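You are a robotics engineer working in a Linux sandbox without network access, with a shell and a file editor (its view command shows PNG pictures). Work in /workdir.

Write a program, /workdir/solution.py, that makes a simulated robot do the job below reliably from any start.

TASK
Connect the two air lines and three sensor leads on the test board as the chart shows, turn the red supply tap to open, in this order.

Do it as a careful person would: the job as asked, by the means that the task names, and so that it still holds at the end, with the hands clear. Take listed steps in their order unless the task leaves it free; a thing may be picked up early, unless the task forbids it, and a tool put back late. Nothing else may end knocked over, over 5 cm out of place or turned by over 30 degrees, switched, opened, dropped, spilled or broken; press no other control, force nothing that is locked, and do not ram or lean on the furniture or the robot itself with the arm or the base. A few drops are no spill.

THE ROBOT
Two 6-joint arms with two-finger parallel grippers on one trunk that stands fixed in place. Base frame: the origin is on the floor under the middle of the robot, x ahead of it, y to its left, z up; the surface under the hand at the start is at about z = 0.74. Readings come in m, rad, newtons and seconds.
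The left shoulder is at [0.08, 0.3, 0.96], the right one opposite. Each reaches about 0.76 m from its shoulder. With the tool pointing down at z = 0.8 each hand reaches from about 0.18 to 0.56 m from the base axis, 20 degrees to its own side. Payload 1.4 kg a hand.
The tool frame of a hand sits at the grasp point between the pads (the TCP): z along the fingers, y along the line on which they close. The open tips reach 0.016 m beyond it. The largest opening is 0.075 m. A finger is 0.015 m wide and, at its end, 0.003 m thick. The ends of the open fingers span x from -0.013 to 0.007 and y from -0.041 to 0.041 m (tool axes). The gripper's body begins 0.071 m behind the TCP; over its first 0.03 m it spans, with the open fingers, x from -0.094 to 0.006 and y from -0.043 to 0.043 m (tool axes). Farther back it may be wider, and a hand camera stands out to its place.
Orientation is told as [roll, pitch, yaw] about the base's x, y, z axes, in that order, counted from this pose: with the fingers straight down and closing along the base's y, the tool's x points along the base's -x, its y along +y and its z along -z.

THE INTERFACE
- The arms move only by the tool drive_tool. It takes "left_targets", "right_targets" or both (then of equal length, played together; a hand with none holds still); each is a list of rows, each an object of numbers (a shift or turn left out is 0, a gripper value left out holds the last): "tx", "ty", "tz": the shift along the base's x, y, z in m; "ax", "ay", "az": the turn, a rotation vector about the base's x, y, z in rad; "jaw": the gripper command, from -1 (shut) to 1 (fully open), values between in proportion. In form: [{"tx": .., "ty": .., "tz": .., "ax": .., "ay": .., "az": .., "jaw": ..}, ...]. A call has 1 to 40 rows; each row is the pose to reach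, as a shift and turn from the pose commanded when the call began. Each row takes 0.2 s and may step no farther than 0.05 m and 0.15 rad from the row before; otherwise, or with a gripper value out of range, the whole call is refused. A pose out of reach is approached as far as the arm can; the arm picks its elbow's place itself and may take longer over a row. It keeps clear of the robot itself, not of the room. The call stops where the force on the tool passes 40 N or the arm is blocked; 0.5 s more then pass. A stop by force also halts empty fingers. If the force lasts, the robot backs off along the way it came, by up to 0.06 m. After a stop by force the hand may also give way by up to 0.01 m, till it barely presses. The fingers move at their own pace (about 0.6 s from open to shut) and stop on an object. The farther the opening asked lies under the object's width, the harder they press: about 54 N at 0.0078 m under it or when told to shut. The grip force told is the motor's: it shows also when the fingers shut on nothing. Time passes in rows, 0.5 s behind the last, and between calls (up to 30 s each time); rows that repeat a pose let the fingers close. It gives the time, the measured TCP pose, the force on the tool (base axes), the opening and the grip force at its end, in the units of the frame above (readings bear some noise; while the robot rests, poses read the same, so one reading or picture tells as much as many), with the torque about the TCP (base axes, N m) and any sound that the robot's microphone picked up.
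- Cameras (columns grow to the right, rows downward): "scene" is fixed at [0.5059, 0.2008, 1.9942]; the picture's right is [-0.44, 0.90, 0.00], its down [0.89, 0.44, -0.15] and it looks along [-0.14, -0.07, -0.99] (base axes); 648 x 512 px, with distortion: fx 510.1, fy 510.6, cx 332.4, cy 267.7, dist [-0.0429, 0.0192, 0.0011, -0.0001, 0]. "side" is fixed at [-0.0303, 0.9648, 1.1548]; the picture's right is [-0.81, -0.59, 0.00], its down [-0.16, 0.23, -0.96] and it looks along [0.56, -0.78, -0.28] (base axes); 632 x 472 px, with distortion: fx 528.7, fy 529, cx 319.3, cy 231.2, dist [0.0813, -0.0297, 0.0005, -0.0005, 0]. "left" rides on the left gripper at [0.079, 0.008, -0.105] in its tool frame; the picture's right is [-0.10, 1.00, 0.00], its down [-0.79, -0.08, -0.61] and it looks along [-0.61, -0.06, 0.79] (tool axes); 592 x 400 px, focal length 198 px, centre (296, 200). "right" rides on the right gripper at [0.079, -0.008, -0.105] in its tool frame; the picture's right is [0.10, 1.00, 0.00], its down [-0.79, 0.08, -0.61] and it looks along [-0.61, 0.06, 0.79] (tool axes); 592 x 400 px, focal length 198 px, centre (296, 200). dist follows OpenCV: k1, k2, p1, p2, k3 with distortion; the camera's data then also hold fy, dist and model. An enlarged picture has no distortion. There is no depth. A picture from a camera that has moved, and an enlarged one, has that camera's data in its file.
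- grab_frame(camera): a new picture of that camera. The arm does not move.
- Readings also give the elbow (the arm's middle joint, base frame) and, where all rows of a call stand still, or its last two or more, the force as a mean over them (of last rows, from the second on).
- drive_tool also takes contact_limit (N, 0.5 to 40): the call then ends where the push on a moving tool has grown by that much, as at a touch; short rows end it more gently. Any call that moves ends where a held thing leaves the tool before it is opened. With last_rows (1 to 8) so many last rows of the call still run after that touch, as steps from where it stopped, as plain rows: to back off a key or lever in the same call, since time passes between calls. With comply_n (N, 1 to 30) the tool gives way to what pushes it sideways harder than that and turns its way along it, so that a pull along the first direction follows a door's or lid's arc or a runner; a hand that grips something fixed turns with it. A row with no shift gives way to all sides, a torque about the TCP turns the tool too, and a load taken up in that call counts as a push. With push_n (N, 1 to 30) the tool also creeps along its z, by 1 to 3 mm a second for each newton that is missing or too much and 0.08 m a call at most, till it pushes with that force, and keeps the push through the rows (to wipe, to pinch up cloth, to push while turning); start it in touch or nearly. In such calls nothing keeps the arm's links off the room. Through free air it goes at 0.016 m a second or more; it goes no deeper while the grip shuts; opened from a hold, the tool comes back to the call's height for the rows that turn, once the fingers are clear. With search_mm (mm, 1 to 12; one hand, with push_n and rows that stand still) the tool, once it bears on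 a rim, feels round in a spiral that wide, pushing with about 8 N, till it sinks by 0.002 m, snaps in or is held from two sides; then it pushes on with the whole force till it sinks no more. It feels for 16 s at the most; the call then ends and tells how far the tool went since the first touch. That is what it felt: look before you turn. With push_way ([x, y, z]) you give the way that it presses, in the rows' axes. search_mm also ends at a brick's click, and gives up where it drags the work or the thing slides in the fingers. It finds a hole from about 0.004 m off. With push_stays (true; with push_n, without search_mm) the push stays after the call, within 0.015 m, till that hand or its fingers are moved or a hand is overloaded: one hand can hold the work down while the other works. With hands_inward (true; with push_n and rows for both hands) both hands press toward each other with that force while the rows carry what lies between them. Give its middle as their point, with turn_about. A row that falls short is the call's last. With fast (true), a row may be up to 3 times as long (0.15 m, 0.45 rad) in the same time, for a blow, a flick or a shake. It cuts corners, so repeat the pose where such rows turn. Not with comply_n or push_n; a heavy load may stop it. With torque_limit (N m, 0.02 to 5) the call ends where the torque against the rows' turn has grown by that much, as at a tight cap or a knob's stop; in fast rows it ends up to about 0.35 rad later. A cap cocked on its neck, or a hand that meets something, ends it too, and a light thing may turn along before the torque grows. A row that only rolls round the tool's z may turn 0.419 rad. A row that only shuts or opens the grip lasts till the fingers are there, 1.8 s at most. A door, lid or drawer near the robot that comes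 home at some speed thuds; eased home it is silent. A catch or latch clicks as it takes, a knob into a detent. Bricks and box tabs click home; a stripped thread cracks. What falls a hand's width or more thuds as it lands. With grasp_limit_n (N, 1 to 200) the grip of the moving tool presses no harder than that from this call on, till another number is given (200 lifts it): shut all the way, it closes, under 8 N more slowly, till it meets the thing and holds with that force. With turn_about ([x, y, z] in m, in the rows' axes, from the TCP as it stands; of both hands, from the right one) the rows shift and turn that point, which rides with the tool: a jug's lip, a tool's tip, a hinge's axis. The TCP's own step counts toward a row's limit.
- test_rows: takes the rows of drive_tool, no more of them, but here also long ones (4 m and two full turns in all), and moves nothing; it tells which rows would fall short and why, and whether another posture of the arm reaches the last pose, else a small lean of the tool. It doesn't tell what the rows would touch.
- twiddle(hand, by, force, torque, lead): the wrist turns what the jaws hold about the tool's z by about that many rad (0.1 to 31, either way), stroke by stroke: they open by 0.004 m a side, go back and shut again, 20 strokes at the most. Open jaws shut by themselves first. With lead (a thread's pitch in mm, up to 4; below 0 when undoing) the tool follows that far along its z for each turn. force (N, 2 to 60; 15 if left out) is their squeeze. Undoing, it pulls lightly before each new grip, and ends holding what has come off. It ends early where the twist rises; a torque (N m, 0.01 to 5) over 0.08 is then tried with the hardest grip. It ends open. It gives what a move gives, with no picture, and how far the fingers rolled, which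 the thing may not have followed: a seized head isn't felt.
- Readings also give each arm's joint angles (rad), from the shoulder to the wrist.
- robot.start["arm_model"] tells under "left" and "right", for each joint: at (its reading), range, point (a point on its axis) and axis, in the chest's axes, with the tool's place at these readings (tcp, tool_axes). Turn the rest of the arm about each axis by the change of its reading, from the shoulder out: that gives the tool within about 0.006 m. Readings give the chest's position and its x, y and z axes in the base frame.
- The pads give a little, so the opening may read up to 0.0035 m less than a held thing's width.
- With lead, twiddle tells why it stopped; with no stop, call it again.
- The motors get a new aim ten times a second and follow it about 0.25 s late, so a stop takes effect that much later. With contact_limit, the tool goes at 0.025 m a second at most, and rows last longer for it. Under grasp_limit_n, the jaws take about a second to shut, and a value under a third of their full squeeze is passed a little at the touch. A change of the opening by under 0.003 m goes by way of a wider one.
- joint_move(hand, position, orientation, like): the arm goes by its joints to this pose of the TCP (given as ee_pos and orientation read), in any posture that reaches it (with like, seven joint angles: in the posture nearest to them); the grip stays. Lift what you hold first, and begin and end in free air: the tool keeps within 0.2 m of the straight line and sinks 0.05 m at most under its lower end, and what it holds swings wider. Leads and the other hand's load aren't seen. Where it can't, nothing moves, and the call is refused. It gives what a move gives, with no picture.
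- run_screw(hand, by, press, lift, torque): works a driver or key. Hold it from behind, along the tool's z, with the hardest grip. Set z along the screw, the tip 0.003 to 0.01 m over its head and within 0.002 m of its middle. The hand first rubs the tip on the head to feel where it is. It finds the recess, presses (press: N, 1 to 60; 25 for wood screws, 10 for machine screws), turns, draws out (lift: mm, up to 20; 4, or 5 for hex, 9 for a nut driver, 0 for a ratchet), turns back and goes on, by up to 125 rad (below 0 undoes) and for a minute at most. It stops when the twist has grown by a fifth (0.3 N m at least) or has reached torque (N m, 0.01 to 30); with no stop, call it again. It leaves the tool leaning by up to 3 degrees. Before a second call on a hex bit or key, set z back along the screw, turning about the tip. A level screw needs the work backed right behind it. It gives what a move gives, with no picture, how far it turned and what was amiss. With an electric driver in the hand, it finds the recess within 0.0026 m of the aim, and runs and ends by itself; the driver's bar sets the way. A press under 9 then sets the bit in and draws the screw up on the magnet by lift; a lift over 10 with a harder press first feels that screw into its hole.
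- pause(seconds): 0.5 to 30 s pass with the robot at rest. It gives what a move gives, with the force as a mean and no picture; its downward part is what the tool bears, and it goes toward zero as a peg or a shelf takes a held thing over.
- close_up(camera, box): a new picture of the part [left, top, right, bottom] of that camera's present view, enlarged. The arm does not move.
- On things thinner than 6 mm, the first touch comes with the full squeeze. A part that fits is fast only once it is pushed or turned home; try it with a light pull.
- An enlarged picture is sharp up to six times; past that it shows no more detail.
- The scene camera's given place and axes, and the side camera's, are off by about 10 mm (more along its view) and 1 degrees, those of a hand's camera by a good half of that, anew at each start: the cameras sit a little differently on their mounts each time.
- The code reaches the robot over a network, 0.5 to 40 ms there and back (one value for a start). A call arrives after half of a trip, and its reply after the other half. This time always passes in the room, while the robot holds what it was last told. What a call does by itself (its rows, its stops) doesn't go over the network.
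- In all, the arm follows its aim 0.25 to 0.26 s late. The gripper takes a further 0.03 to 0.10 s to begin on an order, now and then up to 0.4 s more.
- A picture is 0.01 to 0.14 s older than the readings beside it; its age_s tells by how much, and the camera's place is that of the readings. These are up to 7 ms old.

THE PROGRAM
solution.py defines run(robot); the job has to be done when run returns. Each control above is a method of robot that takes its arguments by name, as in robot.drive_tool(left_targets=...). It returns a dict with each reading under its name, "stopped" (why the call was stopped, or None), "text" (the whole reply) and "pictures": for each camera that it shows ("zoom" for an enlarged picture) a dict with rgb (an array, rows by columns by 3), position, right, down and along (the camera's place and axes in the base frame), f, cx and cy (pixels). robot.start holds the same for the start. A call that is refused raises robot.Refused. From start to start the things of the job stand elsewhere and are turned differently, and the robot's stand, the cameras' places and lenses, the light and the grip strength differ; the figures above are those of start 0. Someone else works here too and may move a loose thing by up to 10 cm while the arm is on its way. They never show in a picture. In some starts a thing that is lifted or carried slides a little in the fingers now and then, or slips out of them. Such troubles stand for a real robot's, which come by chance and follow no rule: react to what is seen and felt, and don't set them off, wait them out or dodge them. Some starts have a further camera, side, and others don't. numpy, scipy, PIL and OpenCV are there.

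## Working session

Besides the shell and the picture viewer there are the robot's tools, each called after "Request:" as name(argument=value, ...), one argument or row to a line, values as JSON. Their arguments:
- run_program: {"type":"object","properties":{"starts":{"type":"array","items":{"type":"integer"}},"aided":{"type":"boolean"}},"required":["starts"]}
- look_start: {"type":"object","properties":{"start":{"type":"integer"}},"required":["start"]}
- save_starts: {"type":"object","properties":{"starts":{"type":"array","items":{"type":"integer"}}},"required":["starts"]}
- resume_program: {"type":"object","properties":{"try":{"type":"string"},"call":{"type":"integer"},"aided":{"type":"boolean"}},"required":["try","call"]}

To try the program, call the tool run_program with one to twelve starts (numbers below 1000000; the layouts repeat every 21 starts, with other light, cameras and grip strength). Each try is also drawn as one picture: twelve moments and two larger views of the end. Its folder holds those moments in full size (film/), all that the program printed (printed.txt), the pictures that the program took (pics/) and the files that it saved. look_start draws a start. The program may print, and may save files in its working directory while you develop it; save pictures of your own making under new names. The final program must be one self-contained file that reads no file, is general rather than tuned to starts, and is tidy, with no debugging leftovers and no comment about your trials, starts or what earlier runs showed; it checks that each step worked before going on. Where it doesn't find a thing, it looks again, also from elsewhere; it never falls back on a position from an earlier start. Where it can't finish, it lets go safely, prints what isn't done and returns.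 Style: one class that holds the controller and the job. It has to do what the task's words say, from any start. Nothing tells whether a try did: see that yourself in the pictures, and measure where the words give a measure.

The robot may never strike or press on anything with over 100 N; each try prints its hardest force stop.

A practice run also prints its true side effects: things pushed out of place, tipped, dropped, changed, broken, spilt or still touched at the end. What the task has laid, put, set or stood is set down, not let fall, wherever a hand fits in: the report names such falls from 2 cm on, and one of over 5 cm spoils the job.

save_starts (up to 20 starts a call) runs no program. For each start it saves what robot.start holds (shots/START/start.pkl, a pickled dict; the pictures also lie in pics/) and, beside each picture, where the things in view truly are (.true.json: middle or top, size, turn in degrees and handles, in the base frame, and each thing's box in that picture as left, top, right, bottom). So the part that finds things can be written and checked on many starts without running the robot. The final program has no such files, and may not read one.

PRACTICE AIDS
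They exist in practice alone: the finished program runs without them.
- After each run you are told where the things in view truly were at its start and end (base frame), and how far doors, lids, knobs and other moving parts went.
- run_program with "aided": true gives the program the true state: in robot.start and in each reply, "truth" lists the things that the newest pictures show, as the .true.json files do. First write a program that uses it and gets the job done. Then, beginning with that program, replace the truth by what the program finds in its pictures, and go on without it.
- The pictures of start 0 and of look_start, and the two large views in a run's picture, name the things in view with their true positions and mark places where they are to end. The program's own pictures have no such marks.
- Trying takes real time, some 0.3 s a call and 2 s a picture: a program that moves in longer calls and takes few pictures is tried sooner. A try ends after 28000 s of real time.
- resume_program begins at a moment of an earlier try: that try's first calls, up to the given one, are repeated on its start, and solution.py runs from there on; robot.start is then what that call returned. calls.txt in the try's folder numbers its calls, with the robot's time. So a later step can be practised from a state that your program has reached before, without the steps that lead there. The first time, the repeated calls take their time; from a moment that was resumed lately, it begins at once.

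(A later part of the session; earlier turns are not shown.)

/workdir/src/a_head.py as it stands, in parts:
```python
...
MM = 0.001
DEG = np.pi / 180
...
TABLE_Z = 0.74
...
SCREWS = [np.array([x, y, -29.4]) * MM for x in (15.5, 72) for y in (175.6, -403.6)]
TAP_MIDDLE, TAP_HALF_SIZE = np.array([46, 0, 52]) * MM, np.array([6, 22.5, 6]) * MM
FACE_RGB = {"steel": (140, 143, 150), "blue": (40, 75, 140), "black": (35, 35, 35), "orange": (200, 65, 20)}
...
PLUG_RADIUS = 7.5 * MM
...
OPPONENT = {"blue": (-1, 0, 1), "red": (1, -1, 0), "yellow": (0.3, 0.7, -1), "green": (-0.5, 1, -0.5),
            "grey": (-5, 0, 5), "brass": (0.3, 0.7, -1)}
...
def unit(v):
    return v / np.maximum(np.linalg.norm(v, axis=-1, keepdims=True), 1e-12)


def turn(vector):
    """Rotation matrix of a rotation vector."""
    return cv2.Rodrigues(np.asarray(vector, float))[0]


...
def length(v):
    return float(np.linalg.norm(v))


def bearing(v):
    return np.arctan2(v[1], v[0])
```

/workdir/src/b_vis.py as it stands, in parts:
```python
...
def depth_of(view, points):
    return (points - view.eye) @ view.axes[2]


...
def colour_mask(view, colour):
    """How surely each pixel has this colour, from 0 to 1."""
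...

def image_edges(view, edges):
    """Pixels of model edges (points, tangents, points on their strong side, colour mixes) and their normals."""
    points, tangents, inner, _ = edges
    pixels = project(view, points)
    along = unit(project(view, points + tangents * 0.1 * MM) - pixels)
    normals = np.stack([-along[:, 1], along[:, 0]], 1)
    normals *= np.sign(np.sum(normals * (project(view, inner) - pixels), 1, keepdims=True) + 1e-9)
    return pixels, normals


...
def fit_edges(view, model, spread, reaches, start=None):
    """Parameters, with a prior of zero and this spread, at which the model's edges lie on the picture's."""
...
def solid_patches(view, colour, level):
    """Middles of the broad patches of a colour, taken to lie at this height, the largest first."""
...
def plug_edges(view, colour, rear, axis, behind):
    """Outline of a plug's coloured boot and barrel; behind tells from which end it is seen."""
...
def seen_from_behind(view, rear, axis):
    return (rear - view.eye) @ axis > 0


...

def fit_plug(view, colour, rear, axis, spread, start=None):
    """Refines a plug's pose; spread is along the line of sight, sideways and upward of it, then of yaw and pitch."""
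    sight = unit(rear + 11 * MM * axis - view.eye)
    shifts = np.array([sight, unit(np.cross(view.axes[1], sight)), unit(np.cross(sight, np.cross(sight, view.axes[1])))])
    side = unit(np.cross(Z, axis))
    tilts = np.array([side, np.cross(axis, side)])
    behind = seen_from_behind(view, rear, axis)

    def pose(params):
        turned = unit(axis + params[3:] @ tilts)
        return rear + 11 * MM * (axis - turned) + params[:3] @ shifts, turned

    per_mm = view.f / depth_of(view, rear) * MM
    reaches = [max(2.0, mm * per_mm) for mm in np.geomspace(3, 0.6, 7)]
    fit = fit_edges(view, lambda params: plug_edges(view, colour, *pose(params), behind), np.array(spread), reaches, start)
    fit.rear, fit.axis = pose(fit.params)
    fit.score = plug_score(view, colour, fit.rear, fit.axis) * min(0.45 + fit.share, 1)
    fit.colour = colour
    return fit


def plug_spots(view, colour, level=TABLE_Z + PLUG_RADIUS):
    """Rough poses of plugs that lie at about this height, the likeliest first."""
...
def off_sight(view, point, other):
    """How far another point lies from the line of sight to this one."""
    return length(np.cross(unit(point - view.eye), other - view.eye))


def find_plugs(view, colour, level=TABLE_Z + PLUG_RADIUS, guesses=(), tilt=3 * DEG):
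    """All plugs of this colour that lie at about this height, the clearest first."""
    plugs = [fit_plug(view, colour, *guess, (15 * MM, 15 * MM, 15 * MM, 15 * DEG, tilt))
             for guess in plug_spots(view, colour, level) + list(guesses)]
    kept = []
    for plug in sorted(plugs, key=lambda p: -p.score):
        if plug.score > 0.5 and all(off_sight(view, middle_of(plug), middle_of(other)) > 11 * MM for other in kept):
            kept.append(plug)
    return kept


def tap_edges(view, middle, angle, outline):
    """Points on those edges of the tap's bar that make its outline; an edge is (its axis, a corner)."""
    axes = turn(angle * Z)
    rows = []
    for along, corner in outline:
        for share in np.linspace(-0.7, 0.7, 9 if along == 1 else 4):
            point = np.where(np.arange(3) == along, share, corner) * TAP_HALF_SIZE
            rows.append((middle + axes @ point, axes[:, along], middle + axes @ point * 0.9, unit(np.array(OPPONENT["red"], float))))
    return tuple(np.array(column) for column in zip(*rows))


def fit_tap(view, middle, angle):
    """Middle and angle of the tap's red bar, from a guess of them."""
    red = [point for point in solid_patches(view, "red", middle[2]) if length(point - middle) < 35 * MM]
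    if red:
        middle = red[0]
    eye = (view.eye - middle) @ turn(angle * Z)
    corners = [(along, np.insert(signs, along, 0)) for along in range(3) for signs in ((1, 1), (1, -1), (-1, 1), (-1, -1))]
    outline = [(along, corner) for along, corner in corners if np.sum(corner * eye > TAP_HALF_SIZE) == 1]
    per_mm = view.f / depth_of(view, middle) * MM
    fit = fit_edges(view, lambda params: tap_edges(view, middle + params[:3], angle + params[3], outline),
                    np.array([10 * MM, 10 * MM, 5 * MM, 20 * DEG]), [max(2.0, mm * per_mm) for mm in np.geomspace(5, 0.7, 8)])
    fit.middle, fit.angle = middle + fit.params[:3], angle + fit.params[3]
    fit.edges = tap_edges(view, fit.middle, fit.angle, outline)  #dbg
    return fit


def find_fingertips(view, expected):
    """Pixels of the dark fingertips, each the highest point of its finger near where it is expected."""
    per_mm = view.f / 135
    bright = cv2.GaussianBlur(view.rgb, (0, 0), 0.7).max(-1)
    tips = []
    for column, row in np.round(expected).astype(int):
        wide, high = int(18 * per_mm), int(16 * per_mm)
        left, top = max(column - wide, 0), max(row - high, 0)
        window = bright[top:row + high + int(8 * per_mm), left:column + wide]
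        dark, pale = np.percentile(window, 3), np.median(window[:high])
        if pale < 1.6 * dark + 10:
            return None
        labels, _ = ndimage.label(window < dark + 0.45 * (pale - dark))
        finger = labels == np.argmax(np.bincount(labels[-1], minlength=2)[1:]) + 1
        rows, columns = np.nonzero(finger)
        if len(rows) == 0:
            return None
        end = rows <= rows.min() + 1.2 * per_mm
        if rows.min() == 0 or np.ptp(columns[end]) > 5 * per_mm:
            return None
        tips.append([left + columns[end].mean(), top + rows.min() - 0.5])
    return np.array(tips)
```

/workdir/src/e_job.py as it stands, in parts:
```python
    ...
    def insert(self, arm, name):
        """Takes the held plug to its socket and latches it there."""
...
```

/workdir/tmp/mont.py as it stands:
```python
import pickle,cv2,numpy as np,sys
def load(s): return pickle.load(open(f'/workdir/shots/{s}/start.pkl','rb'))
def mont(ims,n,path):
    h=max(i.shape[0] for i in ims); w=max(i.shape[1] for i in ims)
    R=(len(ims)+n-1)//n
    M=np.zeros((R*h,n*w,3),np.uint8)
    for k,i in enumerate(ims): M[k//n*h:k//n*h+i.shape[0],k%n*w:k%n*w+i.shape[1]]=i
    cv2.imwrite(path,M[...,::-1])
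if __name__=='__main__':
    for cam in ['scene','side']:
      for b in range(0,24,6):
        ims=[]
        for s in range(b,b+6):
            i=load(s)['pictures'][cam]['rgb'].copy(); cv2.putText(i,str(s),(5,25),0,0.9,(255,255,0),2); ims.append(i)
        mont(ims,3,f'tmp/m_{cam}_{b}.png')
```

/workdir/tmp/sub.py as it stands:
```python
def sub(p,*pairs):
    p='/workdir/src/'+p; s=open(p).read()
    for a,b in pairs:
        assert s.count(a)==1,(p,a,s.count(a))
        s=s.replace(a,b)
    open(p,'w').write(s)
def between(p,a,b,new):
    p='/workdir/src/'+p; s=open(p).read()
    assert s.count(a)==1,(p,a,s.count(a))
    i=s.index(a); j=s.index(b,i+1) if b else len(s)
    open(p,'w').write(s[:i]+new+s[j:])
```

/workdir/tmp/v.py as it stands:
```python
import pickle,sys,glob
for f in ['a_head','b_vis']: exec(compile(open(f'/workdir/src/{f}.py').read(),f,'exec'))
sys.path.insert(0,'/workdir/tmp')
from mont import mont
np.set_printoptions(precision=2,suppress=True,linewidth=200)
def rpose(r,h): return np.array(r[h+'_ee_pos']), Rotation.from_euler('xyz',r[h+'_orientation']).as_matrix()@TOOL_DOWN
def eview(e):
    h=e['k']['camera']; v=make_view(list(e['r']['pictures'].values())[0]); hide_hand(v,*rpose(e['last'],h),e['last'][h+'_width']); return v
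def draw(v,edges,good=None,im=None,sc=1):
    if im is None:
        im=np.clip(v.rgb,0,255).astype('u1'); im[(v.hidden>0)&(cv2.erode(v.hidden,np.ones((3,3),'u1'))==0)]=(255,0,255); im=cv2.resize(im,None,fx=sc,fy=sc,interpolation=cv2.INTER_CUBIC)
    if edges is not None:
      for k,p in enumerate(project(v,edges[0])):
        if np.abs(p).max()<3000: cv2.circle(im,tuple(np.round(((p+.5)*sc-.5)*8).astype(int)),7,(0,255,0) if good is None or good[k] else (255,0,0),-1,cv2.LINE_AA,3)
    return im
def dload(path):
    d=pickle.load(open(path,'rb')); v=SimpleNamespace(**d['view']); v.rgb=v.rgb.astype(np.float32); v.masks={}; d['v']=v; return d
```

```bash
cd /workdir && for s in 1 17; do grep ' step \| up \| down \|TEXT\|CRASH' runs/015_start$s/log.txt | cut -c1-150 | sed 's/(((.*//' ; done; cat > tmp/t_dyn.py <<'E'
import pickle,glob,sys,cv2,numpy as np
sys.path.insert(0,'tmp'); from top import top
d,pat,y0,y1=sys.argv[1],sys.argv[2],float(sys.argv[3]),float(sys.argv[4]); n=int(sys.argv[5]); ims=[]
for f in sorted(glob.glob(f'{d}/p_{pat}_scene.pkl')):
    im=top(pickle.load(open(f,'rb')),0.12,0.62,y0,y1,0.002)[...,::-1].copy(); cv2.putText(im,f.split('p_')[-1][:-10],(3,14),0,0.5,(0,255,255),1); ims.append(im)
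while len(ims)%n: ims.append(ims[0]*0)
cv2.imwrite('tmp/m.png',np.vstack([np.hstack(ims[i:i+n]) for i in range(0,len(ims),n)]))
E
python3 tmp/t_dyn.py runs/015_start1 'red[0-9]*' 0.0 0.65 4
```

```text
c26 t28 step 0 [400 -484 797] ((411 -486 789 -2) (412 -541 748 -2)) 
c28 t30 step 1 [383 -484 799] ((394 -487 790 -2) (412 -541 748 -2)) 
c30 t32 step 2 [383 -457 800] ((394 -460 791 0) (412 -541 748 -2)) 
c32 t35 step 3 [383 -428 801] ((394 -432 792 0) (412 -540 748 -8)) 
c34 t37 step 4 [382 -402 800] ((393 -405 792 0) (412 -538 748 -14)) 
c36 t39 step 5 [384 -374 801] ((396 -377 794 0) (411 -536 748 -23)) 
c38 t41 step 6 [383 -346 801] ((395 -348 794 0) (411 -533 748 -31)) 
c40 t43 step 7 [382 -317 800] ((394 -318 793 0) (409 -527 748 -39)) 
c42 t46 step 8 [384 -289 800] ((397 -290 793 0) (407 -527 748 -39)) 
c44 t48 step 9 [382 -262 800] ((395 -262 793 0) (405 -526 748 -48)) 
c46 t50 step 10 [382 -234 800] ((395 -234 793 0) (397 -514 748 -52)) 
c48 t52 step 11 [383 -206 800] ((396 -205 792 0) (385 -492 748 -55)) 
c51 t54 up 0 [384 -206 849] ((396 -205 841 0) (369 -456 748 -57)) 
c54 t57 up 1 [384 -206 901] ((396 -205 893 0) (359 -425 748 -62)) 
c57 t59 up 2 [384 -205 948] ((396 -204 943 0) (351 -403 748 -65)) 
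c60 t62 up 3 [385 -205 1002] ((398 -203 1001 0) (349 -387 752 246)) 
c63 t64 up 4 [385 -205 1051] ((398 -204 1053 0) (339 -346 755 209)) 
c66 t66 up 5 [384 -204 1102] ((396 -203 1108 0) (339 -334 762 195)) 
c69 t68 up 6 [383 -206 1150] ((394 -205 1158 -1) (340 -316 767 179)) 
c72 t70 up 7 [382 -206 1202] ((391 -205 1213 -1) (343 -160 800 181)) 
c75 t73 up 8 [389 -203 1243] ((398 -201 1255 -1) (345 -199 840 181)) 
c78 t85 down [384 -205 772] ((397 -202 765 0) (411 -135 748 38)) 
c105 t121 step 0 [475 494 791] ((484 539 748 22) (489 508 787 27)) 
c107 t126 step 1 [381 494 801] ((413 509 748 26) (397 508 798 26)) 
c109 t131 step 2 [380 461 800] ((394 503 748 25) (394 469 797 1)) 
c111 t133 step 3 [382 426 802] ((383 500 748 25) (397 433 799 0)) 
c113 t136 step 4 [381 393 802] ((375 496 748 28) (397 397 799 0)) 
c115 t139 step 5 [379 354 800] ((363 480 748 35) (395 357 797 1)) 
c117 t141 step 6 [378 320 801] ((362 480 748 34) (394 321 797 1)) 
c119 t143 step 7 [380 285 800] ((362 479 748 41) (396 284 796 0)) 
c121 t146 step 8 [379 251 800] ((360 466 748 49) (395 248 796 0)) 
c123 t148 step 9 [378 217 800] ((358 440 748 50) (393 213 795 1)) 
c125 t151 step 10 [381 179 802] ((358 399 748 52) (396 174 797 1)) 
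c127 t153 step 11 [381 145 801] ((358 370 748 52) (394 138 795 1)) 
c130 t155 up 0 [380 146 850] ((356 354 748 56) (393 138 843 1)) 
c133 t158 up 1 [382 145 899] ((354 351 748 64) (395 137 893 1)) 
c136 t160 up 2 [380 146 947] ((348 341 748 142) (393 138 945 -1)) 
c139 t162 up 3 [382 144 1002] ((342 321 749 164) (394 136 1005 -3)) 
c142 t165 up 4 [381 143 1050] ((338 303 755 163) (393 135 1057 -4)) 
c145 t167 up 5 [380 143 1103] ((331 247 764 168) (390 134 1115 -7)) 
c148 t169 up 6 [380 143 1150] ((300 125 771 160) (388 136 1166 -8)) 
c151 t171 up 7 [380 144 1202] ((330 151 820 157) (385 137 1222 -9)) 
c154 t174 up 8 [385 140 1244] ((335 151 863 157) (390 133 1264 -9)) 
c157 t186 down [378 146 772] ((305 172 748 3) (391 138 767 1)) 
c27 t30 step 0 [526 -506 791] ((538 -507 777 -12) (529 -566 748 -13)) 
c29 t38 step 1 [382 -506 799] ((395 -506 786 -12) (476 -555 748 7)) 
c31 t42 step 2 [381 -478 800] ((394 -478 788 0) (476 -555 748 7)) 
c33 t44 step 3 [380 -449 801] ((393 -448 788 0) (472 -554 748 1)) 
c35 t46 step 4 [381 -418 801] ((394 -418 789 0) (467 -551 748 -8)) 
c37 t49 step 5 [381 -387 801] ((395 -387 789 0) (461 -545 748 -17)) 
c39 t51 step 6 [380 -356 801] ((394 -357 790 0) (454 -536 748 -25)) 
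c41 t54 step 7 [381 -326 801] ((395 -326 790 0) (446 -525 748 -32)) 
c43 t56 step 8 [380 -294 800] ((395 -295 790 0) (442 -522 748 -33)) 
c45 t58 step 9 [381 -264 799] ((397 -265 790 0) (441 -521 748 -38)) 
c47 t61 step 10 [380 -233 799] ((396 -235 790 0) (438 -519 748 -46)) 
c49 t63 step 11 [380 -202 799] ((396 -204 790 0) (435 -516 748 -50)) 
c52 t66 up 0 [381 -202 851] ((396 -203 841 0) (426 -503 748 -59)) 
c55 t68 up 1 [380 -202 900] ((395 -203 890 0) (409 -481 748 -60)) 
c58 t71 up 2 [381 -200 951] ((397 -202 943 0) (381 -427 749 -77)) 
c61 t73 up 3 [380 -201 1000] ((397 -203 996 -1) (381 -427 749 -78)) 
c64 t75 up 4 [379 -203 1048] ((395 -205 1046 -1) (381 -427 749 -78)) 
c67 t78 up 5 [380 -202 1099] ((396 -204 1099 -1) (363 -392 761 173)) 
c70 t80 up 6 [380 -202 1149] ((394 -205 1151 -1) (347 -282 766 179)) 
c73 t82 up 7 [381 -202 1199] ((394 -204 1204 -2) (360 -252 790 186)) 
c76 t85 up 8 [387 -199 1243] ((399 -201 1249 -2) (349 -202 832 183)) 
c79 t97 down [376 -203 776] ((392 -203 767 0) (382 -216 748 21)) 
c105 t132 TEXT (stopped in row 11 (left hand): the held thing left the tool)
c106 t132 step 0 [359 516 798] ((383 554 748 -2) (383 503 748 -2)) 
c108 t134 step 1 [375 518 800] ((383 554 748 -2) (383 503 748 -2)) 
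c110 t136 step 2 [377 480 799] ((383 554 748 -2) (383 503 748 -2)) 
c112 t139 step 3 [376 443 800] ((383 554 748 -2) (383 503 748 -2)) 
c114 t141 step 4 [377 403 800] ((383 554 748 -2) (383 503 748 -2)) 
c116 t144 step 5 [378 364 801] ((383 554 748 -2) (383 503 748 -2)) 
c118 t146 step 6 [376 325 800] ((383 554 748 -2) (383 503 748 -2)) 
c120 t149 step 7 [376 287 799] ((383 554 748 -2) (383 503 748 -2)) 
c122 t152 step 8 [376 248 799] ((383 554 748 -2) (383 503 748 -2)) 
c124 t154 step 9 [376 209 799] ((383 554 748 -2) (383 503 748 -2)) 
c126 t157 step 10 [376 171 799] ((383 554 748 -2) (383 503 748 -2)) 
c128 t159 step 11 [376 133 800] ((383 554 748 -2) (383 503 748 -2)) 
c131 t162 up 0 [376 134 849] ((383 554 748 -2) (383 503 748 -2)) 
c134 t164 up 1 [376 131 900] ((383 554 748 -2) (383 503 748 -2)) 
c137 t167 up 2 [378 131 952] ((383 554 748 -2) (383 503 748 -2)) 
c140 t169 up 3 [376 131 1002] ((383 554 748 -2) (383 503 748 -2)) 
c143 t171 up 4 [377 130 1050] ((383 554 748 -2) (383 503 748 -2)) 
c146 t174 up 5 [376 132 1101] ((383 554 748 -2) (383 503 748 -2)) 
c149 t176 up 6 [376 132 1154] ((383 554 748 -2) (383 503 748 -2)) 
c152 t178 up 7 [376 132 1202] ((383 554 748 -2) (383 503 748 -2)) 
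c155 t181 up 8 [380 129 1244] ((383 554 748 -2) (383 503 748 -2)) 
c158 t192 down [376 130 770] ((383 554 748 -2) (383 503 748 -2)) 
```

View /workdir/tmp/m.png

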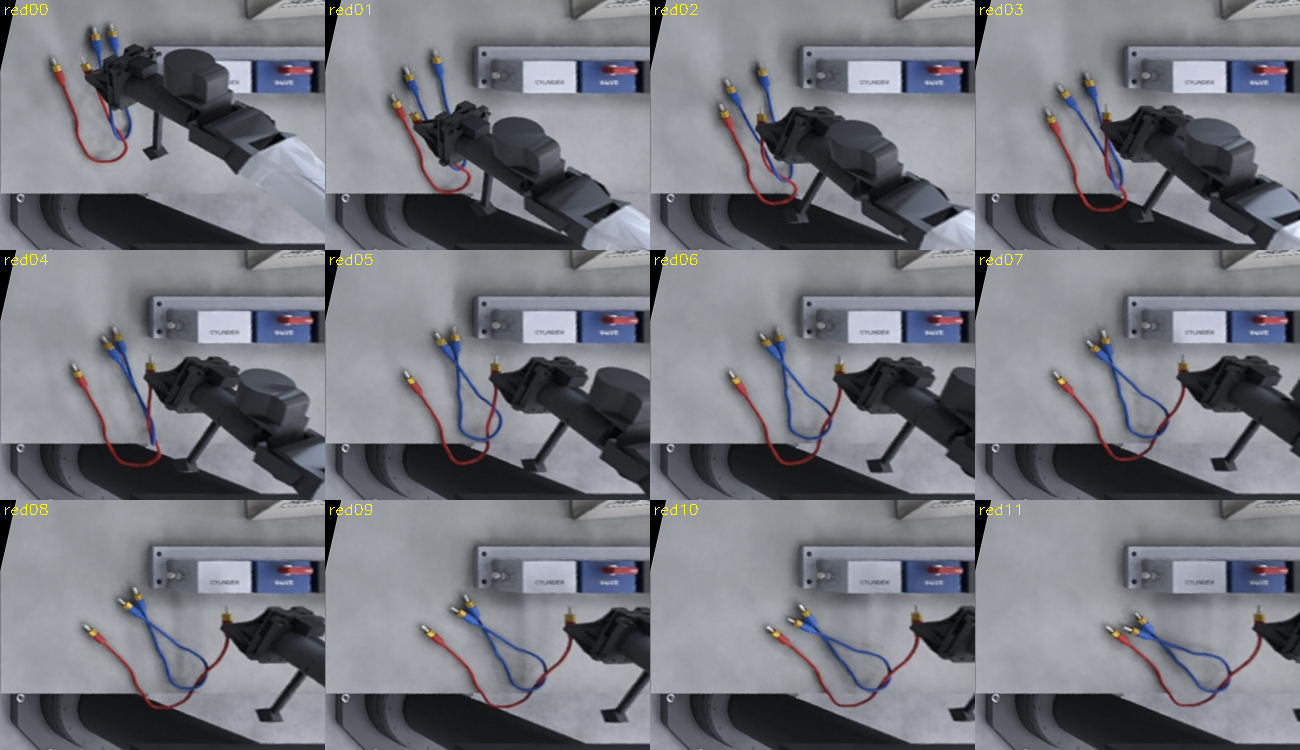

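```bash
cd /workdir && cat > tmp/t_lost.py <<'E'
exec(open('tmp/v.py').read())
for f in sys.argv[1:]:
    d=dload(f); v=d['v']; p=d['plug']; print(f,'guess',p.rear*1000,np.degrees(bearing(p.axis)), 'eye',v.eye*1000)
    for o in find_plugs(v,p.colour,p.rear[2],[(p.rear,p.axis)],4*DEG): print('   ',o.rear*1000,round(np.degrees(bearing(o.axis))),round(o.score,2),round(off_sight(v,o.rear,p.rear)*1000))
E
python3 tmp/t_lost.py runs/014_start1/d105.pkl runs/014_start17/d125.pkl runs/014_start4/d200.pkl runs/014_start4/d205.pkl runs/014_start4/d210.pkl; grep -n 'c39[0-9] \|c40[0-9] \|c41[0-2] ' runs/014_start4/log.txt | cut -c1-170; python3 -c "
import json
d=json.load(open('shots/1/pics/000_scene.true.json'))
for t in d['things']:
  if 'tap' in t['name']: print(t)
"; grep '<10[0-4]>' runs/014_start1/log.txt | cut -c1-150
```

```text
runs/014_start1/d105.pkl guess [ 444.08 -295.77  716.05] 19.010530242202783 eye [ 340.33 -340.11  826.  ]
    [ 431.63 -302.25  740.79] 20 1.0 10
    [ 448.47 -349.67  739.47] 19 1.0 58
runs/014_start17/d125.pkl guess [ 358.24 -367.6   742.29] -68.12555002894932 eye [ 310.47 -264.    849.4 ]
runs/014_start4/d200.pkl guess [ 659.4  -338.21  737.83] -42.820804395672894 eye [ 541.13 -267.    800.13]
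    [ 626.06 -330.12  726.27] -40 0.96 31
runs/014_start4/d205.pkl guess [ 608.73 -364.32  740.3 ] -40.52858027233268 eye [ 511.14 -292.48  844.05]
    [ 645.05 -328.67  747.08] -39 0.98 48
runs/014_start4/d210.pkl guess [ 626.28 -371.21  717.19] -40.21617688534939 eye [ 541.55 -302.6   843.28]
    [ 643.51 -329.52  740.45] -38 1.0 49
    [ 611.74 -368.72  739.71] -40 1.0 10
347:c390 t461   short [4.4 -23.9 20.9 -4.7 -5.7 -2.9] miss [3.5 -0.8 -5.9]
348:~c391 t461<193> board 111 0.835 [-4.4 2.3 0.0] [0.03 -0.02 0.41]
349:c391 t461<194> home X2 [-1.7 -0.7 1.9] 0.957 0.818
350:c392 t463   short [3.1 1.8 18.4 6.9 1.1 0.3] miss [5.4 3.8 6.5]
351:c393 t466   short [14.3 1.3 22.3 -19.7 9.4 -16.3] miss [1.9 -2.1 5.7]
352:~c395 t466<195> wide
353:c396 t469   short [-3.8 -8.2 35.9 -6.6 -7.4 6.5] miss [5.8 0.3 4.8]
354:c398 t469<196> found grey [641 -326 741] -40.9 0.993  
355:c398 t469<197> found grey [626 -371 718] -43.5 0.692  
356:~c398 t469<198> wide
357:c398 t469 plans 2 ((grey (4.8 [28.0 8.0 0.0])) (grey (4 [32.0 0.0 0.0]))) truth (((650 -339 747 -40) (618 -377 747 -40)))
358:c398 t469 ===== grey END [641 -326 741] -40.9
359:c399 t474   short [-10.1 -12.9 -5.6 -2.0 -12.5 11.7] miss [-4.2 3.5 -9.1]
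360:c400 t474<199> sight [659 -338 738] -42.8 1.14 0.582
361:c401 t476   short [-11.0 -16.7 67.5 -29.0 -17.4 5.1] miss [-25.5 4.8 -29.2]
362:c402 t476<200> lost ((650 -339 747 -40) (618 -377 747 -40))
363:c402 t476 SETBACK the grey plug is not where it was
364:c404 t480   short [-2.0 -4.5 -41.0 34.8 -3.3 -0.9] miss [-2.9 0.8 -13.2]
365:c405 t482   short [0 -74 172 -95 -1 -0] miss [-0.1 -0.3 5.4]
366:c406 t485   short [21.9 -3.3 15.5 -10.8 13.5 1.2] miss [2.0 -4.6 2.5]
367:~c407 t485<201> wide
368:c408 t487   short [-2.4 5.1 23.5 15.5 -2.2 2.8] miss [9.1 0.8 7.2]
369:c410 t487<202> found grey [609 -364 740] -40.5 0.998  
370:c410 t487<203> found grey [641 -325 743] -40.4 0.993  
371:~c410 t487<204> wide
372:c410 t487 plans 2 ((grey (0 [28.0 0.0 0.0])) (grey (4.8 [28.0 8.0 0.0]))) truth (((650 -339 747 -40) (618 -377 747 -40)))
373:c410 t487 ===== grey END [609 -364 740] -40.5
374:c411 t492   short [-11.5 -1.6 -34.3 23.8 -21.2 6.3] miss [-3.9 2.9 -9.4]
375:c412 t492<205> lost ((650 -339 747 -40) (618 -377 747 -40))
376:c412 t492 SETBACK the grey plug is not where it was
{'name': 'red supply tap', 'centre': [0.494, 0.165, 0.834], 'handles': [[0.494, 0.165, 0.836]], 'moves': 'turns', 'axis': [0.0, 0.0, 1.0], 'pivot': [0.494, 0.165, 0.818], 'now': 0.0, 'shut_open': [0.0, 90.0], 'box': [253, 267, 263, 287]}
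c208 t244<100> found grey [396 -490 738] -2.83 1  
~c208 t244<101> wide
c211 t247<102> found green [585 -367 741] 27.5 1  
c211 t247<103> found green [610 -413 740] 27.5 1  
~c211 t247<104> wide
```

```bash
cd /workdir && cat > tmp/t_lost2.py <<'E'
exec(open('tmp/v.py').read())
ims=[]
for f in sys.argv[1:]:
    d=dload(f); v=d['v']; p=d['plug']; print(f,'guess',p.rear*1000,np.degrees(bearing(p.axis)), 'eye',v.eye*1000, 'white',v.white)
    im=draw(v,None)
    for g in plug_spots(v,p.colour,p.rear[2])[:6]:
        o=fit_plug(v,p.colour,*g,(15*MM,15*MM,15*MM,15*DEG,4*DEG)); print('   ',g[0]*1000,round(np.degrees(bearing(g[1]))),'->',o.rear*1000,round(np.degrees(bearing(o.axis))),round(o.score,2),round(o.share,2))
        im=draw(v,plug_edges(v,p.colour,o.rear,o.axis,seen_from_behind(v,o.rear,o.axis)),None,im)
    ims.append(np.hstack([im,np.repeat((colour_mask(v,p.colour)*255).astype('u1')[...,None],3,2)]))
cv2.imwrite('tmp/m.png',cv2.resize(np.vstack(ims)[...,::-1],None,fx=.8,fy=.8))
E
python3 tmp/t_lost2.py runs/014_start17/d125.pkl runs/014_start4/d199.pkl runs/014_start4/d205.pkl
```

```text
runs/014_start17/d125.pkl guess [ 358.24 -367.6   742.29] -68.12555002894932 eye [ 310.47 -264.    849.4 ] white [1.03 1.   0.97]
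    [ 363.08 -391.23  729.44] -75 -> [ 361.47 -390.45  730.45] -68 0.48 0.43
runs/014_start4/d199.pkl guess [ 659.4  -338.21  737.83] -42.820804395672894 eye [ 536.86 -260.64  844.14] white [1.02 0.99 0.99]
    [ 622.4  -379.04  737.83] -45 -> [ 614.52 -369.36  746.31] -40 0.99 0.66
    [ 658.42 -337.17  737.83] -45 -> [ 648.98 -332.41  745.53] -40 0.96 0.57
    [ 568.53 -363.92  737.83] 30 -> [ 569.93 -365.2   738.4 ] 37 0.22 0.37
    [ 578.46 -367.77  725.07] 30 -> [ 579.52 -367.41  726.82] 30 0.22 0.19
    [ 590.63 -357.22  737.83] 150 -> [ 591.29 -356.76  736.3 ] 154 0.11 0.18
runs/014_start4/d205.pkl guess [ 608.73 -364.32  740.3 ] -40.52858027233268 eye [ 511.14 -292.48  844.05] white [1.02 0.99 0.99]
    [ 656.24 -331.38  740.3 ] -45 -> [ 645.05 -328.67  747.08] -39 0.98 0.77
    [ 535.31 -360.6   740.3 ] -45 -> [ 534.64 -359.58  740.75] -45 0.18 0.18
    [ 639.52 -386.97  727.84] -45 -> [ 638.27 -384.89  728.74] -45 0.36 0.23
    [ 569.   -369.46  727.84] -135 -> [ 569.72 -370.26  726.24] -131 0.16 0.18
    [ 565.84 -361.06  740.3 ] 30 -> [ 565.2  -359.07  743.13] 30 0.18 0.16
    [ 663.56 -340.36  740.3 ] 120 -> [ 664.18 -340.62  739.07] 121 0.24 0.16
```

View /workdir/tmp/m.png

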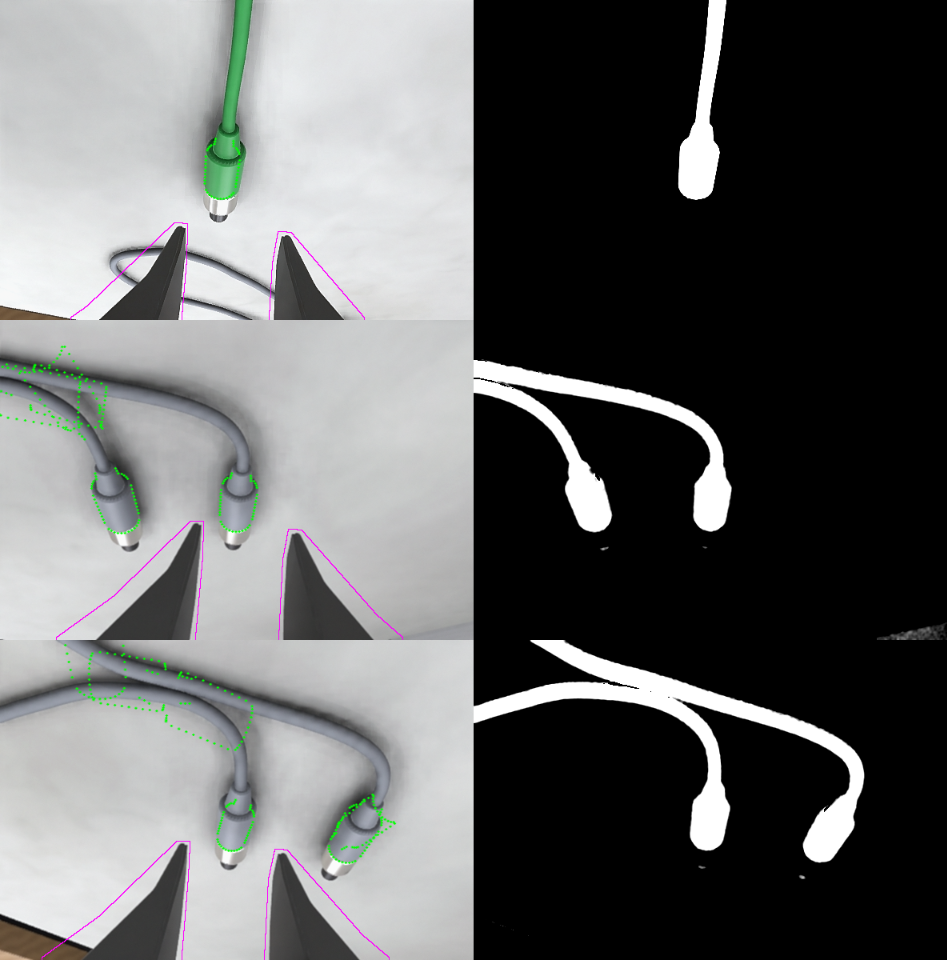

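```bash
cd /workdir && cat > tmp/e.py <<'E'
exec(open('tmp/sub.py').read())
between('b_vis.py','def find_plugs(','    kept = []','''def find_plugs(view, colour, level=TABLE_Z + PLUG_RADIUS, guesses=(), tilt=3 * DEG):
    """All plugs of this colour that lie at about this height, the clearest first."""
    spread = (15 * MM, 15 * MM, 15 * MM, 15 * DEG, tilt)
    silhouette = SimpleNamespace(**vars(view))
    silhouette.rgb = colour_mask(view, colour)[..., None] * np.float32(60 * unit(np.array(OPPONENT[colour], float)))
    plugs = []
    for guess in plug_spots(view, colour, level) + list(guesses):
        rough = fit_plug(silhouette, colour, *guess, spread)
        plugs.append(max(rough, fit_plug(view, colour, *guess, spread, rough.params, 1.5), key=lambda fit: fit.score + 0.1 * (fit is not rough)))
''')
sub('b_vis.py',('def fit_plug(view, colour, rear, axis, spread, start=None):','def fit_plug(view, colour, rear, axis, spread, start=None, reach=3.0):'),
('np.geomspace(3, 0.6, 7)]\n    fit = fit_edges(view, lambda params: plug_edges','np.geomspace(reach, 0.6, 7)]\n    fit = fit_edges(view, lambda params: plug_edges'))
E
python3 tmp/e.py; time python3 tmp/t_lost.py runs/014_start1/d105.pkl runs/014_start17/d125.pkl runs/014_start4/d199.pkl runs/014_start4/d200.pkl runs/014_start4/d205.pkl runs/014_start4/d210.pkl
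cat > tmp/t_tap.py <<'E'
exec(open('tmp/v.py').read())
ims=[]
for f,mid in (('runs/014_start17/d184.pkl',(502,157,830)),('runs/014_start17/d185.pkl',(496,160,831)),('runs/014_start4/d234.pkl',(499,214,829)),('runs/014_start1/d246.pkl',(498,163,829))):
    d=dload(f); v=d['v']; best=[]
    for hx in (5,5.5,6,7):
      for hz in (8,9,10,11,12):
        TAP_HALF_SIZE=np.array([hx,22.5,hz])*MM
        o=fit_tap(v,np.array(mid)*MM,0); best.append((-o.share,float(np.abs(o.left[o.good]).mean()),hx,hz,o))
    best.sort(key=lambda b:b[:2])
    for b in best[:4]: print(f[-8:],np.round(b[:4],2),b[4].middle*1000,np.degrees(b[4].angle).round(1))
    ims.append(draw(v,best[0][4].edges,best[0][4].good))
cv2.imwrite('tmp/m.png',np.vstack([np.hstack(ims[:2]),np.hstack(ims[2:])])[...,::-1])
E
python3 tmp/t_tap.py
```

```text
runs/014_start1/d105.pkl guess [ 444.08 -295.77  716.05] 19.010530242202783 eye [ 340.33 -340.11  826.  ]
    [ 431.58 -302.24  740.9 ] 20 1.0 10
    [ 448.35 -349.61  739.57] 18 1.0 58
runs/014_start17/d125.pkl guess [ 358.24 -367.6   742.29] -68.12555002894932 eye [ 310.47 -264.    849.4 ]
    [ 355.12 -372.07  744.68] -68 1.0 6
runs/014_start4/d199.pkl guess [ 659.4  -338.21  737.83] -42.820804395672894 eye [ 536.86 -260.64  844.14]
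    [ 614.28 -369.25  746.22] -40 0.98 55
    [ 650.54 -333.64  744.12] -39 0.94 1
runs/014_start4/d200.pkl guess [ 659.4  -338.21  737.83] -42.820804395672894 eye [ 541.13 -267.    800.13]
    [ 626.14 -330.17  726.2 ] -40 0.96 31
runs/014_start4/d205.pkl guess [ 608.73 -364.32  740.3 ] -40.52858027233268 eye [ 511.14 -292.48  844.05]
    [ 614.01 -368.38  746.02] -39 1.0 9
    [ 645.21 -328.71  746.88] -39 0.97 48
runs/014_start4/d210.pkl guess [ 626.28 -371.21  717.19] -40.21617688534939 eye [ 541.55 -302.6   843.28]
    [ 643.29 -329.48  740.7 ] -38 1.0 49
    [ 611.56 -368.6   739.9 ] -40 1.0 10
d184.pkl [-0.85  0.11  5.5   9.  ] [501.03 157.1  832.85] -0.7
d184.pkl [-0.65  0.1   5.5  10.  ] [501.07 157.11 831.84] -0.7
d184.pkl [-0.65  0.15  5.    9.  ] [501.41 157.08 832.98] -0.7
d184.pkl [-0.65  0.18  6.    9.  ] [501.47 157.11 832.  ] -0.8
d185.pkl [-0.47  0.19  6.   12.  ] [496.25 165.58 831.57] -0.2
d185.pkl [-0.44  0.37  6.    8.  ] [495.74 158.14 831.53] -1.6
d185.pkl [-0.41  0.1   5.5   9.  ] [495.38 161.72 832.7 ] -0.2
d185.pkl [-0.41  0.1   5.5  10.  ] [495.4  162.   831.84] -0.2
d234.pkl [-0.94  0.18  5.5   9.  ] [500.16 213.61 829.49] 0.0
d234.pkl [-0.68  0.14  5.    9.  ] [500.22 213.63 829.96] 0.0
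d234.pkl [-0.65  0.13  5.   10.  ] [500.51 213.57 828.66] 0.0
d234.pkl [-0.65  0.16  6.    8.  ] [500.78 213.67 829.33] 0.1
d246.pkl [-0.65  0.33  6.    9.  ] [497.84 162.9  831.34] -0.1
d246.pkl [-0.62  0.37  6.   11.  ] [497.71 157.81 828.13] 0.3
d246.pkl [-0.59  0.19  6.   12.  ] [498.02 162.77 829.69] -0.7
d246.pkl [-0.53  0.2   6.   10.  ] [497.9  161.48 830.96] -0.2
real	0m1.759s
user	0m1.898s
sys	0m0.088s
```

View /workdir/tmp/m.png

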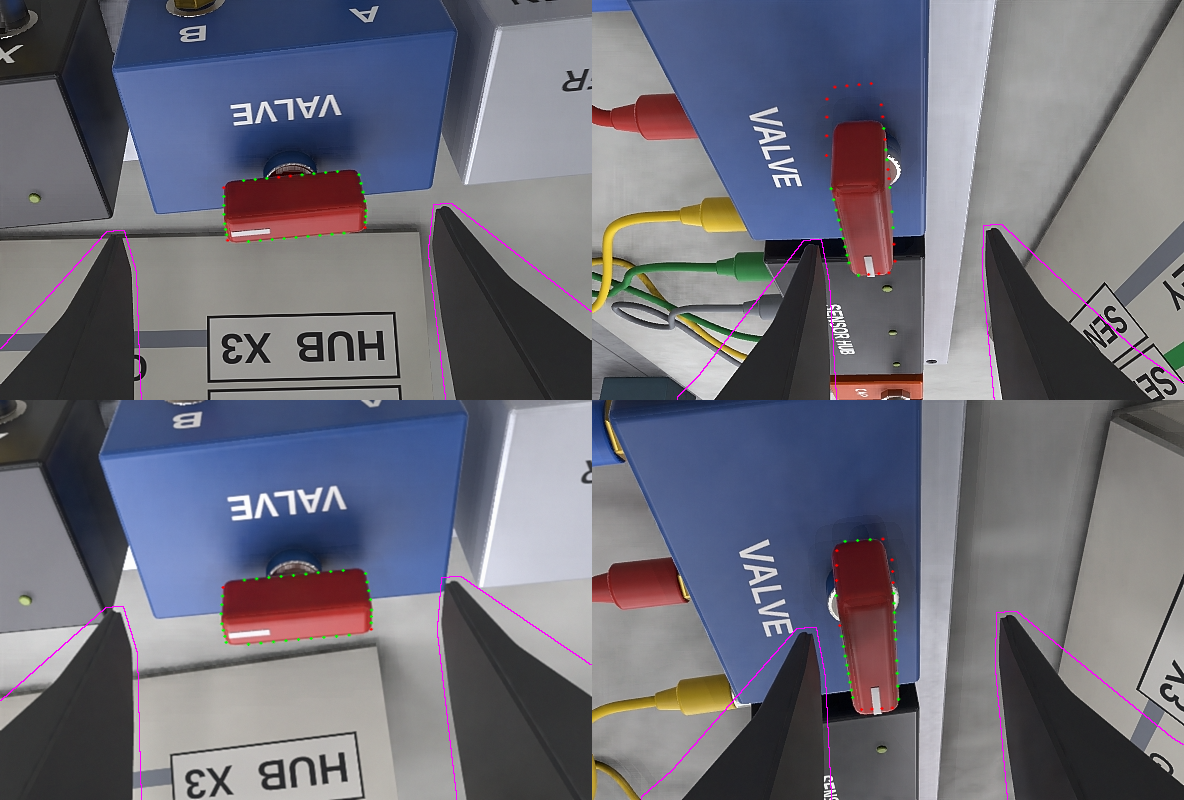

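```bash
cd /workdir && cat > tmp/e.py <<'E'
exec(open('tmp/sub.py').read())
sub('a_head.py',('np.array([46, 0, 52]) * MM, np.array([6, 22.5, 6]) * MM','np.array([46, 0, 52]) * MM, np.array([5.5, 22.5, 9]) * MM'))
sub('b_vis.py',('''def image_edges(''','''def silhouette(view, colour):
    """The same view with nothing in it but the shapes of this colour."""
    tint = np.float32(60 * unit(np.array(OPPONENT[colour], float)))
    return SimpleNamespace(**{**vars(view), "rgb": colour_mask(view, colour)[..., None] * tint})


def image_edges('''),
('''    silhouette = SimpleNamespace(**vars(view))
    silhouette.rgb = colour_mask(view, colour)[..., None] * np.float32(60 * unit(np.array(OPPONENT[colour], float)))
    plugs = []
''','''    shapes, plugs = silhouette(view, colour), []
'''),('fit_plug(silhouette, colour','fit_plug(shapes, colour'))
between('b_vis.py','def fit_tap(','def find_fingertips','''def fit_tap(view, middle, angle):
    """Middle and angle of the tap's red bar, from a guess of them."""
    red = [point for point in solid_patches(view, "red", middle[2]) if length(point - middle) < 35 * MM]
    middle = red[0] if red else middle
    corners = [(along, np.insert(signs, along, 0)) for along in range(3) for signs in ((1, 1), (1, -1), (-1, 1), (-1, -1))]
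    per_mm = view.f / depth_of(view, middle) * MM
    for image, reach in ((silhouette(view, "red"), 8), (silhouette(view, "red"), 3), (view, 1.2)):
        eye = (view.eye - middle) @ turn(angle * Z)
        outline = [(along, corner) for along, corner in corners if np.sum(corner * eye > TAP_HALF_SIZE) == 1]
        fit = fit_edges(image, lambda params: tap_edges(view, middle + params[:3], angle + params[3], outline),
                        np.array([10 * MM, 10 * MM, 8 * MM, 20 * DEG]), [max(2.0, mm * per_mm) for mm in np.geomspace(reach, 0.7, 6)])
        middle, angle = middle + fit.params[:3], angle + fit.params[3]
    fit.middle, fit.angle = middle, angle
    fit.edges = tap_edges(view, fit.middle, fit.angle, outline)  #dbg
    return fit


''')
E
python3 tmp/e.py; sed -i 's/for hx in (5,5.5,6,7)/for hx in (5.5,6)/; s/for hz in (8,9,10,11,12)/for hz in (9,)/' tmp/t_tap.py; python3 tmp/t_tap.py
```

```text
d184.pkl [-0.85  0.1   5.5   9.  ] [500.99 157.1  832.89] -0.7
d184.pkl [-0.65  0.21  6.    9.  ] [501.49 157.1  831.98] -0.8
d185.pkl [-0.47  0.27  5.5   9.  ] [496.11 161.8  836.48] -0.3
d185.pkl [-0.44  0.33  6.    9.  ] [495.82 157.62 832.44] -0.8
d234.pkl [-0.97  0.19  5.5   9.  ] [500.21 213.62 829.42] 0.0
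d234.pkl [-0.71  0.09  6.    9.  ] [504.49 214.23 824.44] 0.1
d246.pkl [-0.65  0.28  6.    9.  ] [497.95 162.52 832.32] -0.5
d246.pkl [-0.5   0.34  5.5   9.  ] [498.19 166.54 834.82] 0.5
```

View /workdir/tmp/m.png

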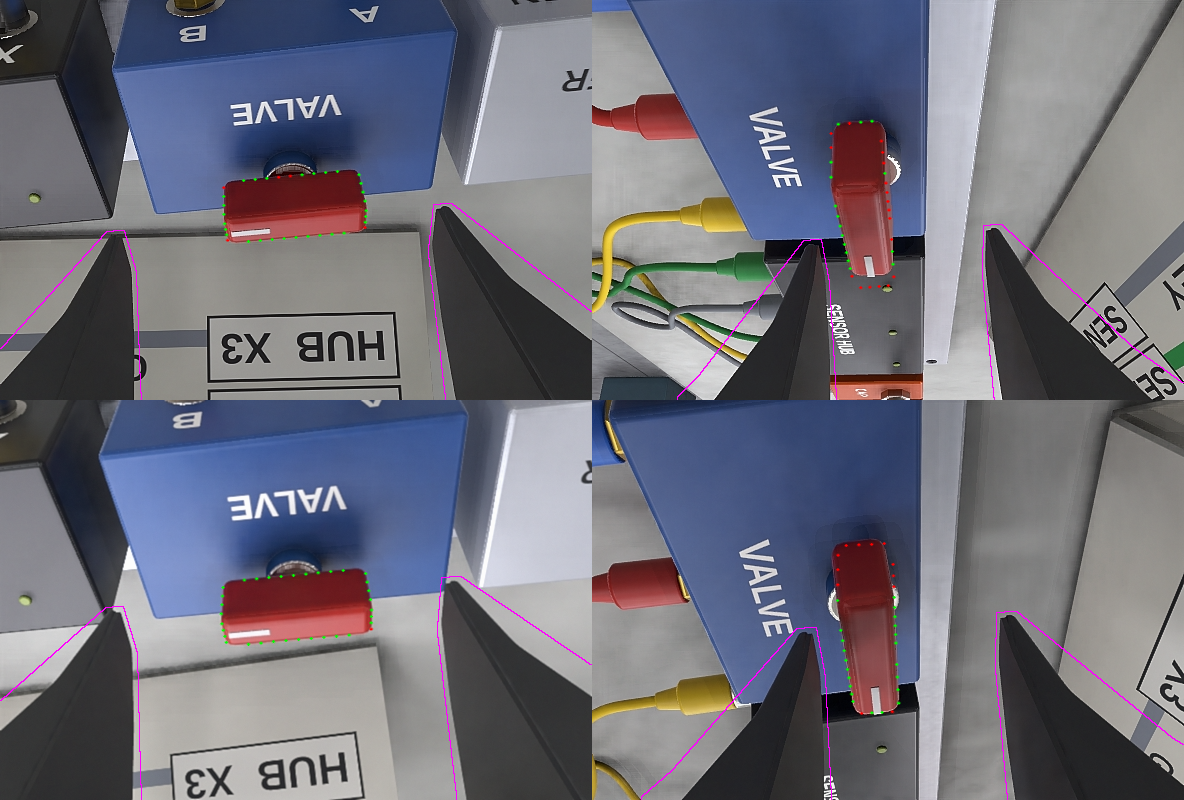

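```bash
cd /workdir && cat > tmp/e.py <<'E'
exec(open('tmp/sub.py').read())
between('b_vis.py','def tap_edges(','def fit_tap','''def tap_edges(view, middle, angle, outline):
    """Points on the outline of the tap's rounded bar; an edge of the outline is (its axis, a corner)."""
    axes = turn(angle * Z)
    rows = []
    for along, corner in outline:
        for share in np.linspace(-0.85, 0.85, 9 if along == 1 else 4):
            core = middle + axes @ (np.where(np.arange(3) == along, share, corner) * (TAP_HALF_SIZE - TAP_ROUNDING))
            outward = unit(np.cross(axes[:, along], core - view.eye))
            outward *= np.sign(outward @ (core - middle))
            rows.append((core + TAP_ROUNDING * outward, axes[:, along], core, unit(np.array(OPPONENT["red"], float))))
    return tuple(np.array(column) for column in zip(*rows))


''')
sub('b_vis.py',('corner * eye > TAP_HALF_SIZE)','corner * eye > TAP_HALF_SIZE - TAP_ROUNDING)'))
sub('a_head.py',('TAP_MIDDLE, TAP_HALF_SIZE = np.array([46, 0, 52]) * MM, np.array([5.5, 22.5, 9]) * MM','TAP_MIDDLE, TAP_HALF_SIZE, TAP_ROUNDING = np.array([46, 0, 52]) * MM, np.array([6, 22.5, 9]) * MM, 2 * MM'))
E
python3 tmp/e.py; cat > tmp/t_tap.py <<'E'
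exec(open('tmp/v.py').read())
V=[(dload(f)['v'],np.array(mid)*MM) for f,mid in (('runs/014_start17/d184.pkl',(502,157,830)),('runs/014_start17/d185.pkl',(496,160,831)),('runs/014_start4/d234.pkl',(499,214,829)),('runs/014_start1/d246.pkl',(498,163,829)))]
best=[]
for hx in (6,6.5,7):
  for hy in (22,23,24):
    for hz in (9,10):
      for r in (2,3):
        TAP_HALF_SIZE=np.array([hx,hy,hz])*MM; TAP_ROUNDING=r*MM
        O=[fit_tap(v,m,0) for v,m in V]; best.append((-np.mean([o.share for o in O]),np.mean([np.abs(o.left[o.good]).mean() for o in O]),hx,hy,hz,r,O))
best.sort(key=lambda b:b[:2])
for b in best[:6]: print(np.round(b[:6],2),[(round(o.share,2),*np.round(o.middle*1000).astype(int).tolist()) for o in b[6]])
ims=[draw(v,o.edges,o.good) for (v,m),o in zip(V,best[0][6])]
cv2.imwrite('tmp/m.png',np.vstack([np.hstack(ims[:2]),np.hstack(ims[2:])])[...,::-1])
E
time python3 tmp/t_tap.py
```

```text
[-0.74  0.22  6.5  23.   10.    3.  ] [(np.float64(0.91), 502, 157, 831), (np.float64(0.47), 495, 154, 828), (np.float64(0.94), 501, 214, 828), (np.float64(0.62), 497, 159, 827)]
[-0.71  0.19  6.   23.   10.    2.  ] [(np.float64(0.76), 503, 157, 831), (np.float64(0.47), 495, 160, 831), (np.float64(0.94), 502, 214, 827), (np.float64(0.68), 498, 164, 833)]
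[-0.71  0.2   6.5  24.   10.    2.  ] [(np.float64(0.91), 509, 157, 825), (np.float64(0.47), 495, 157, 829), (np.float64(0.94), 507, 213, 821), (np.float64(0.53), 497, 160, 830)]
[-0.7   0.23  6.5  22.    9.    3.  ] [(np.float64(0.76), 496, 157, 838), (np.float64(0.59), 496, 162, 834), (np.float64(0.82), 495, 214, 835), (np.float64(0.62), 497, 159, 825)]
[-0.7   0.24  6.   22.   10.    3.  ] [(np.float64(0.65), 496, 157, 838), (np.float64(0.62), 495, 158, 831), (np.float64(0.85), 496, 214, 834), (np.float64(0.68), 498, 166, 834)]
[-0.68  0.19  6.5  22.   10.    3.  ] [(np.float64(0.71), 496, 157, 837), (np.float64(0.62), 496, 158, 831), (np.float64(0.76), 502, 212, 827), (np.float64(0.65), 497, 160, 827)]
real	0m17.304s
user	0m17.508s
sys	0m0.052s
```

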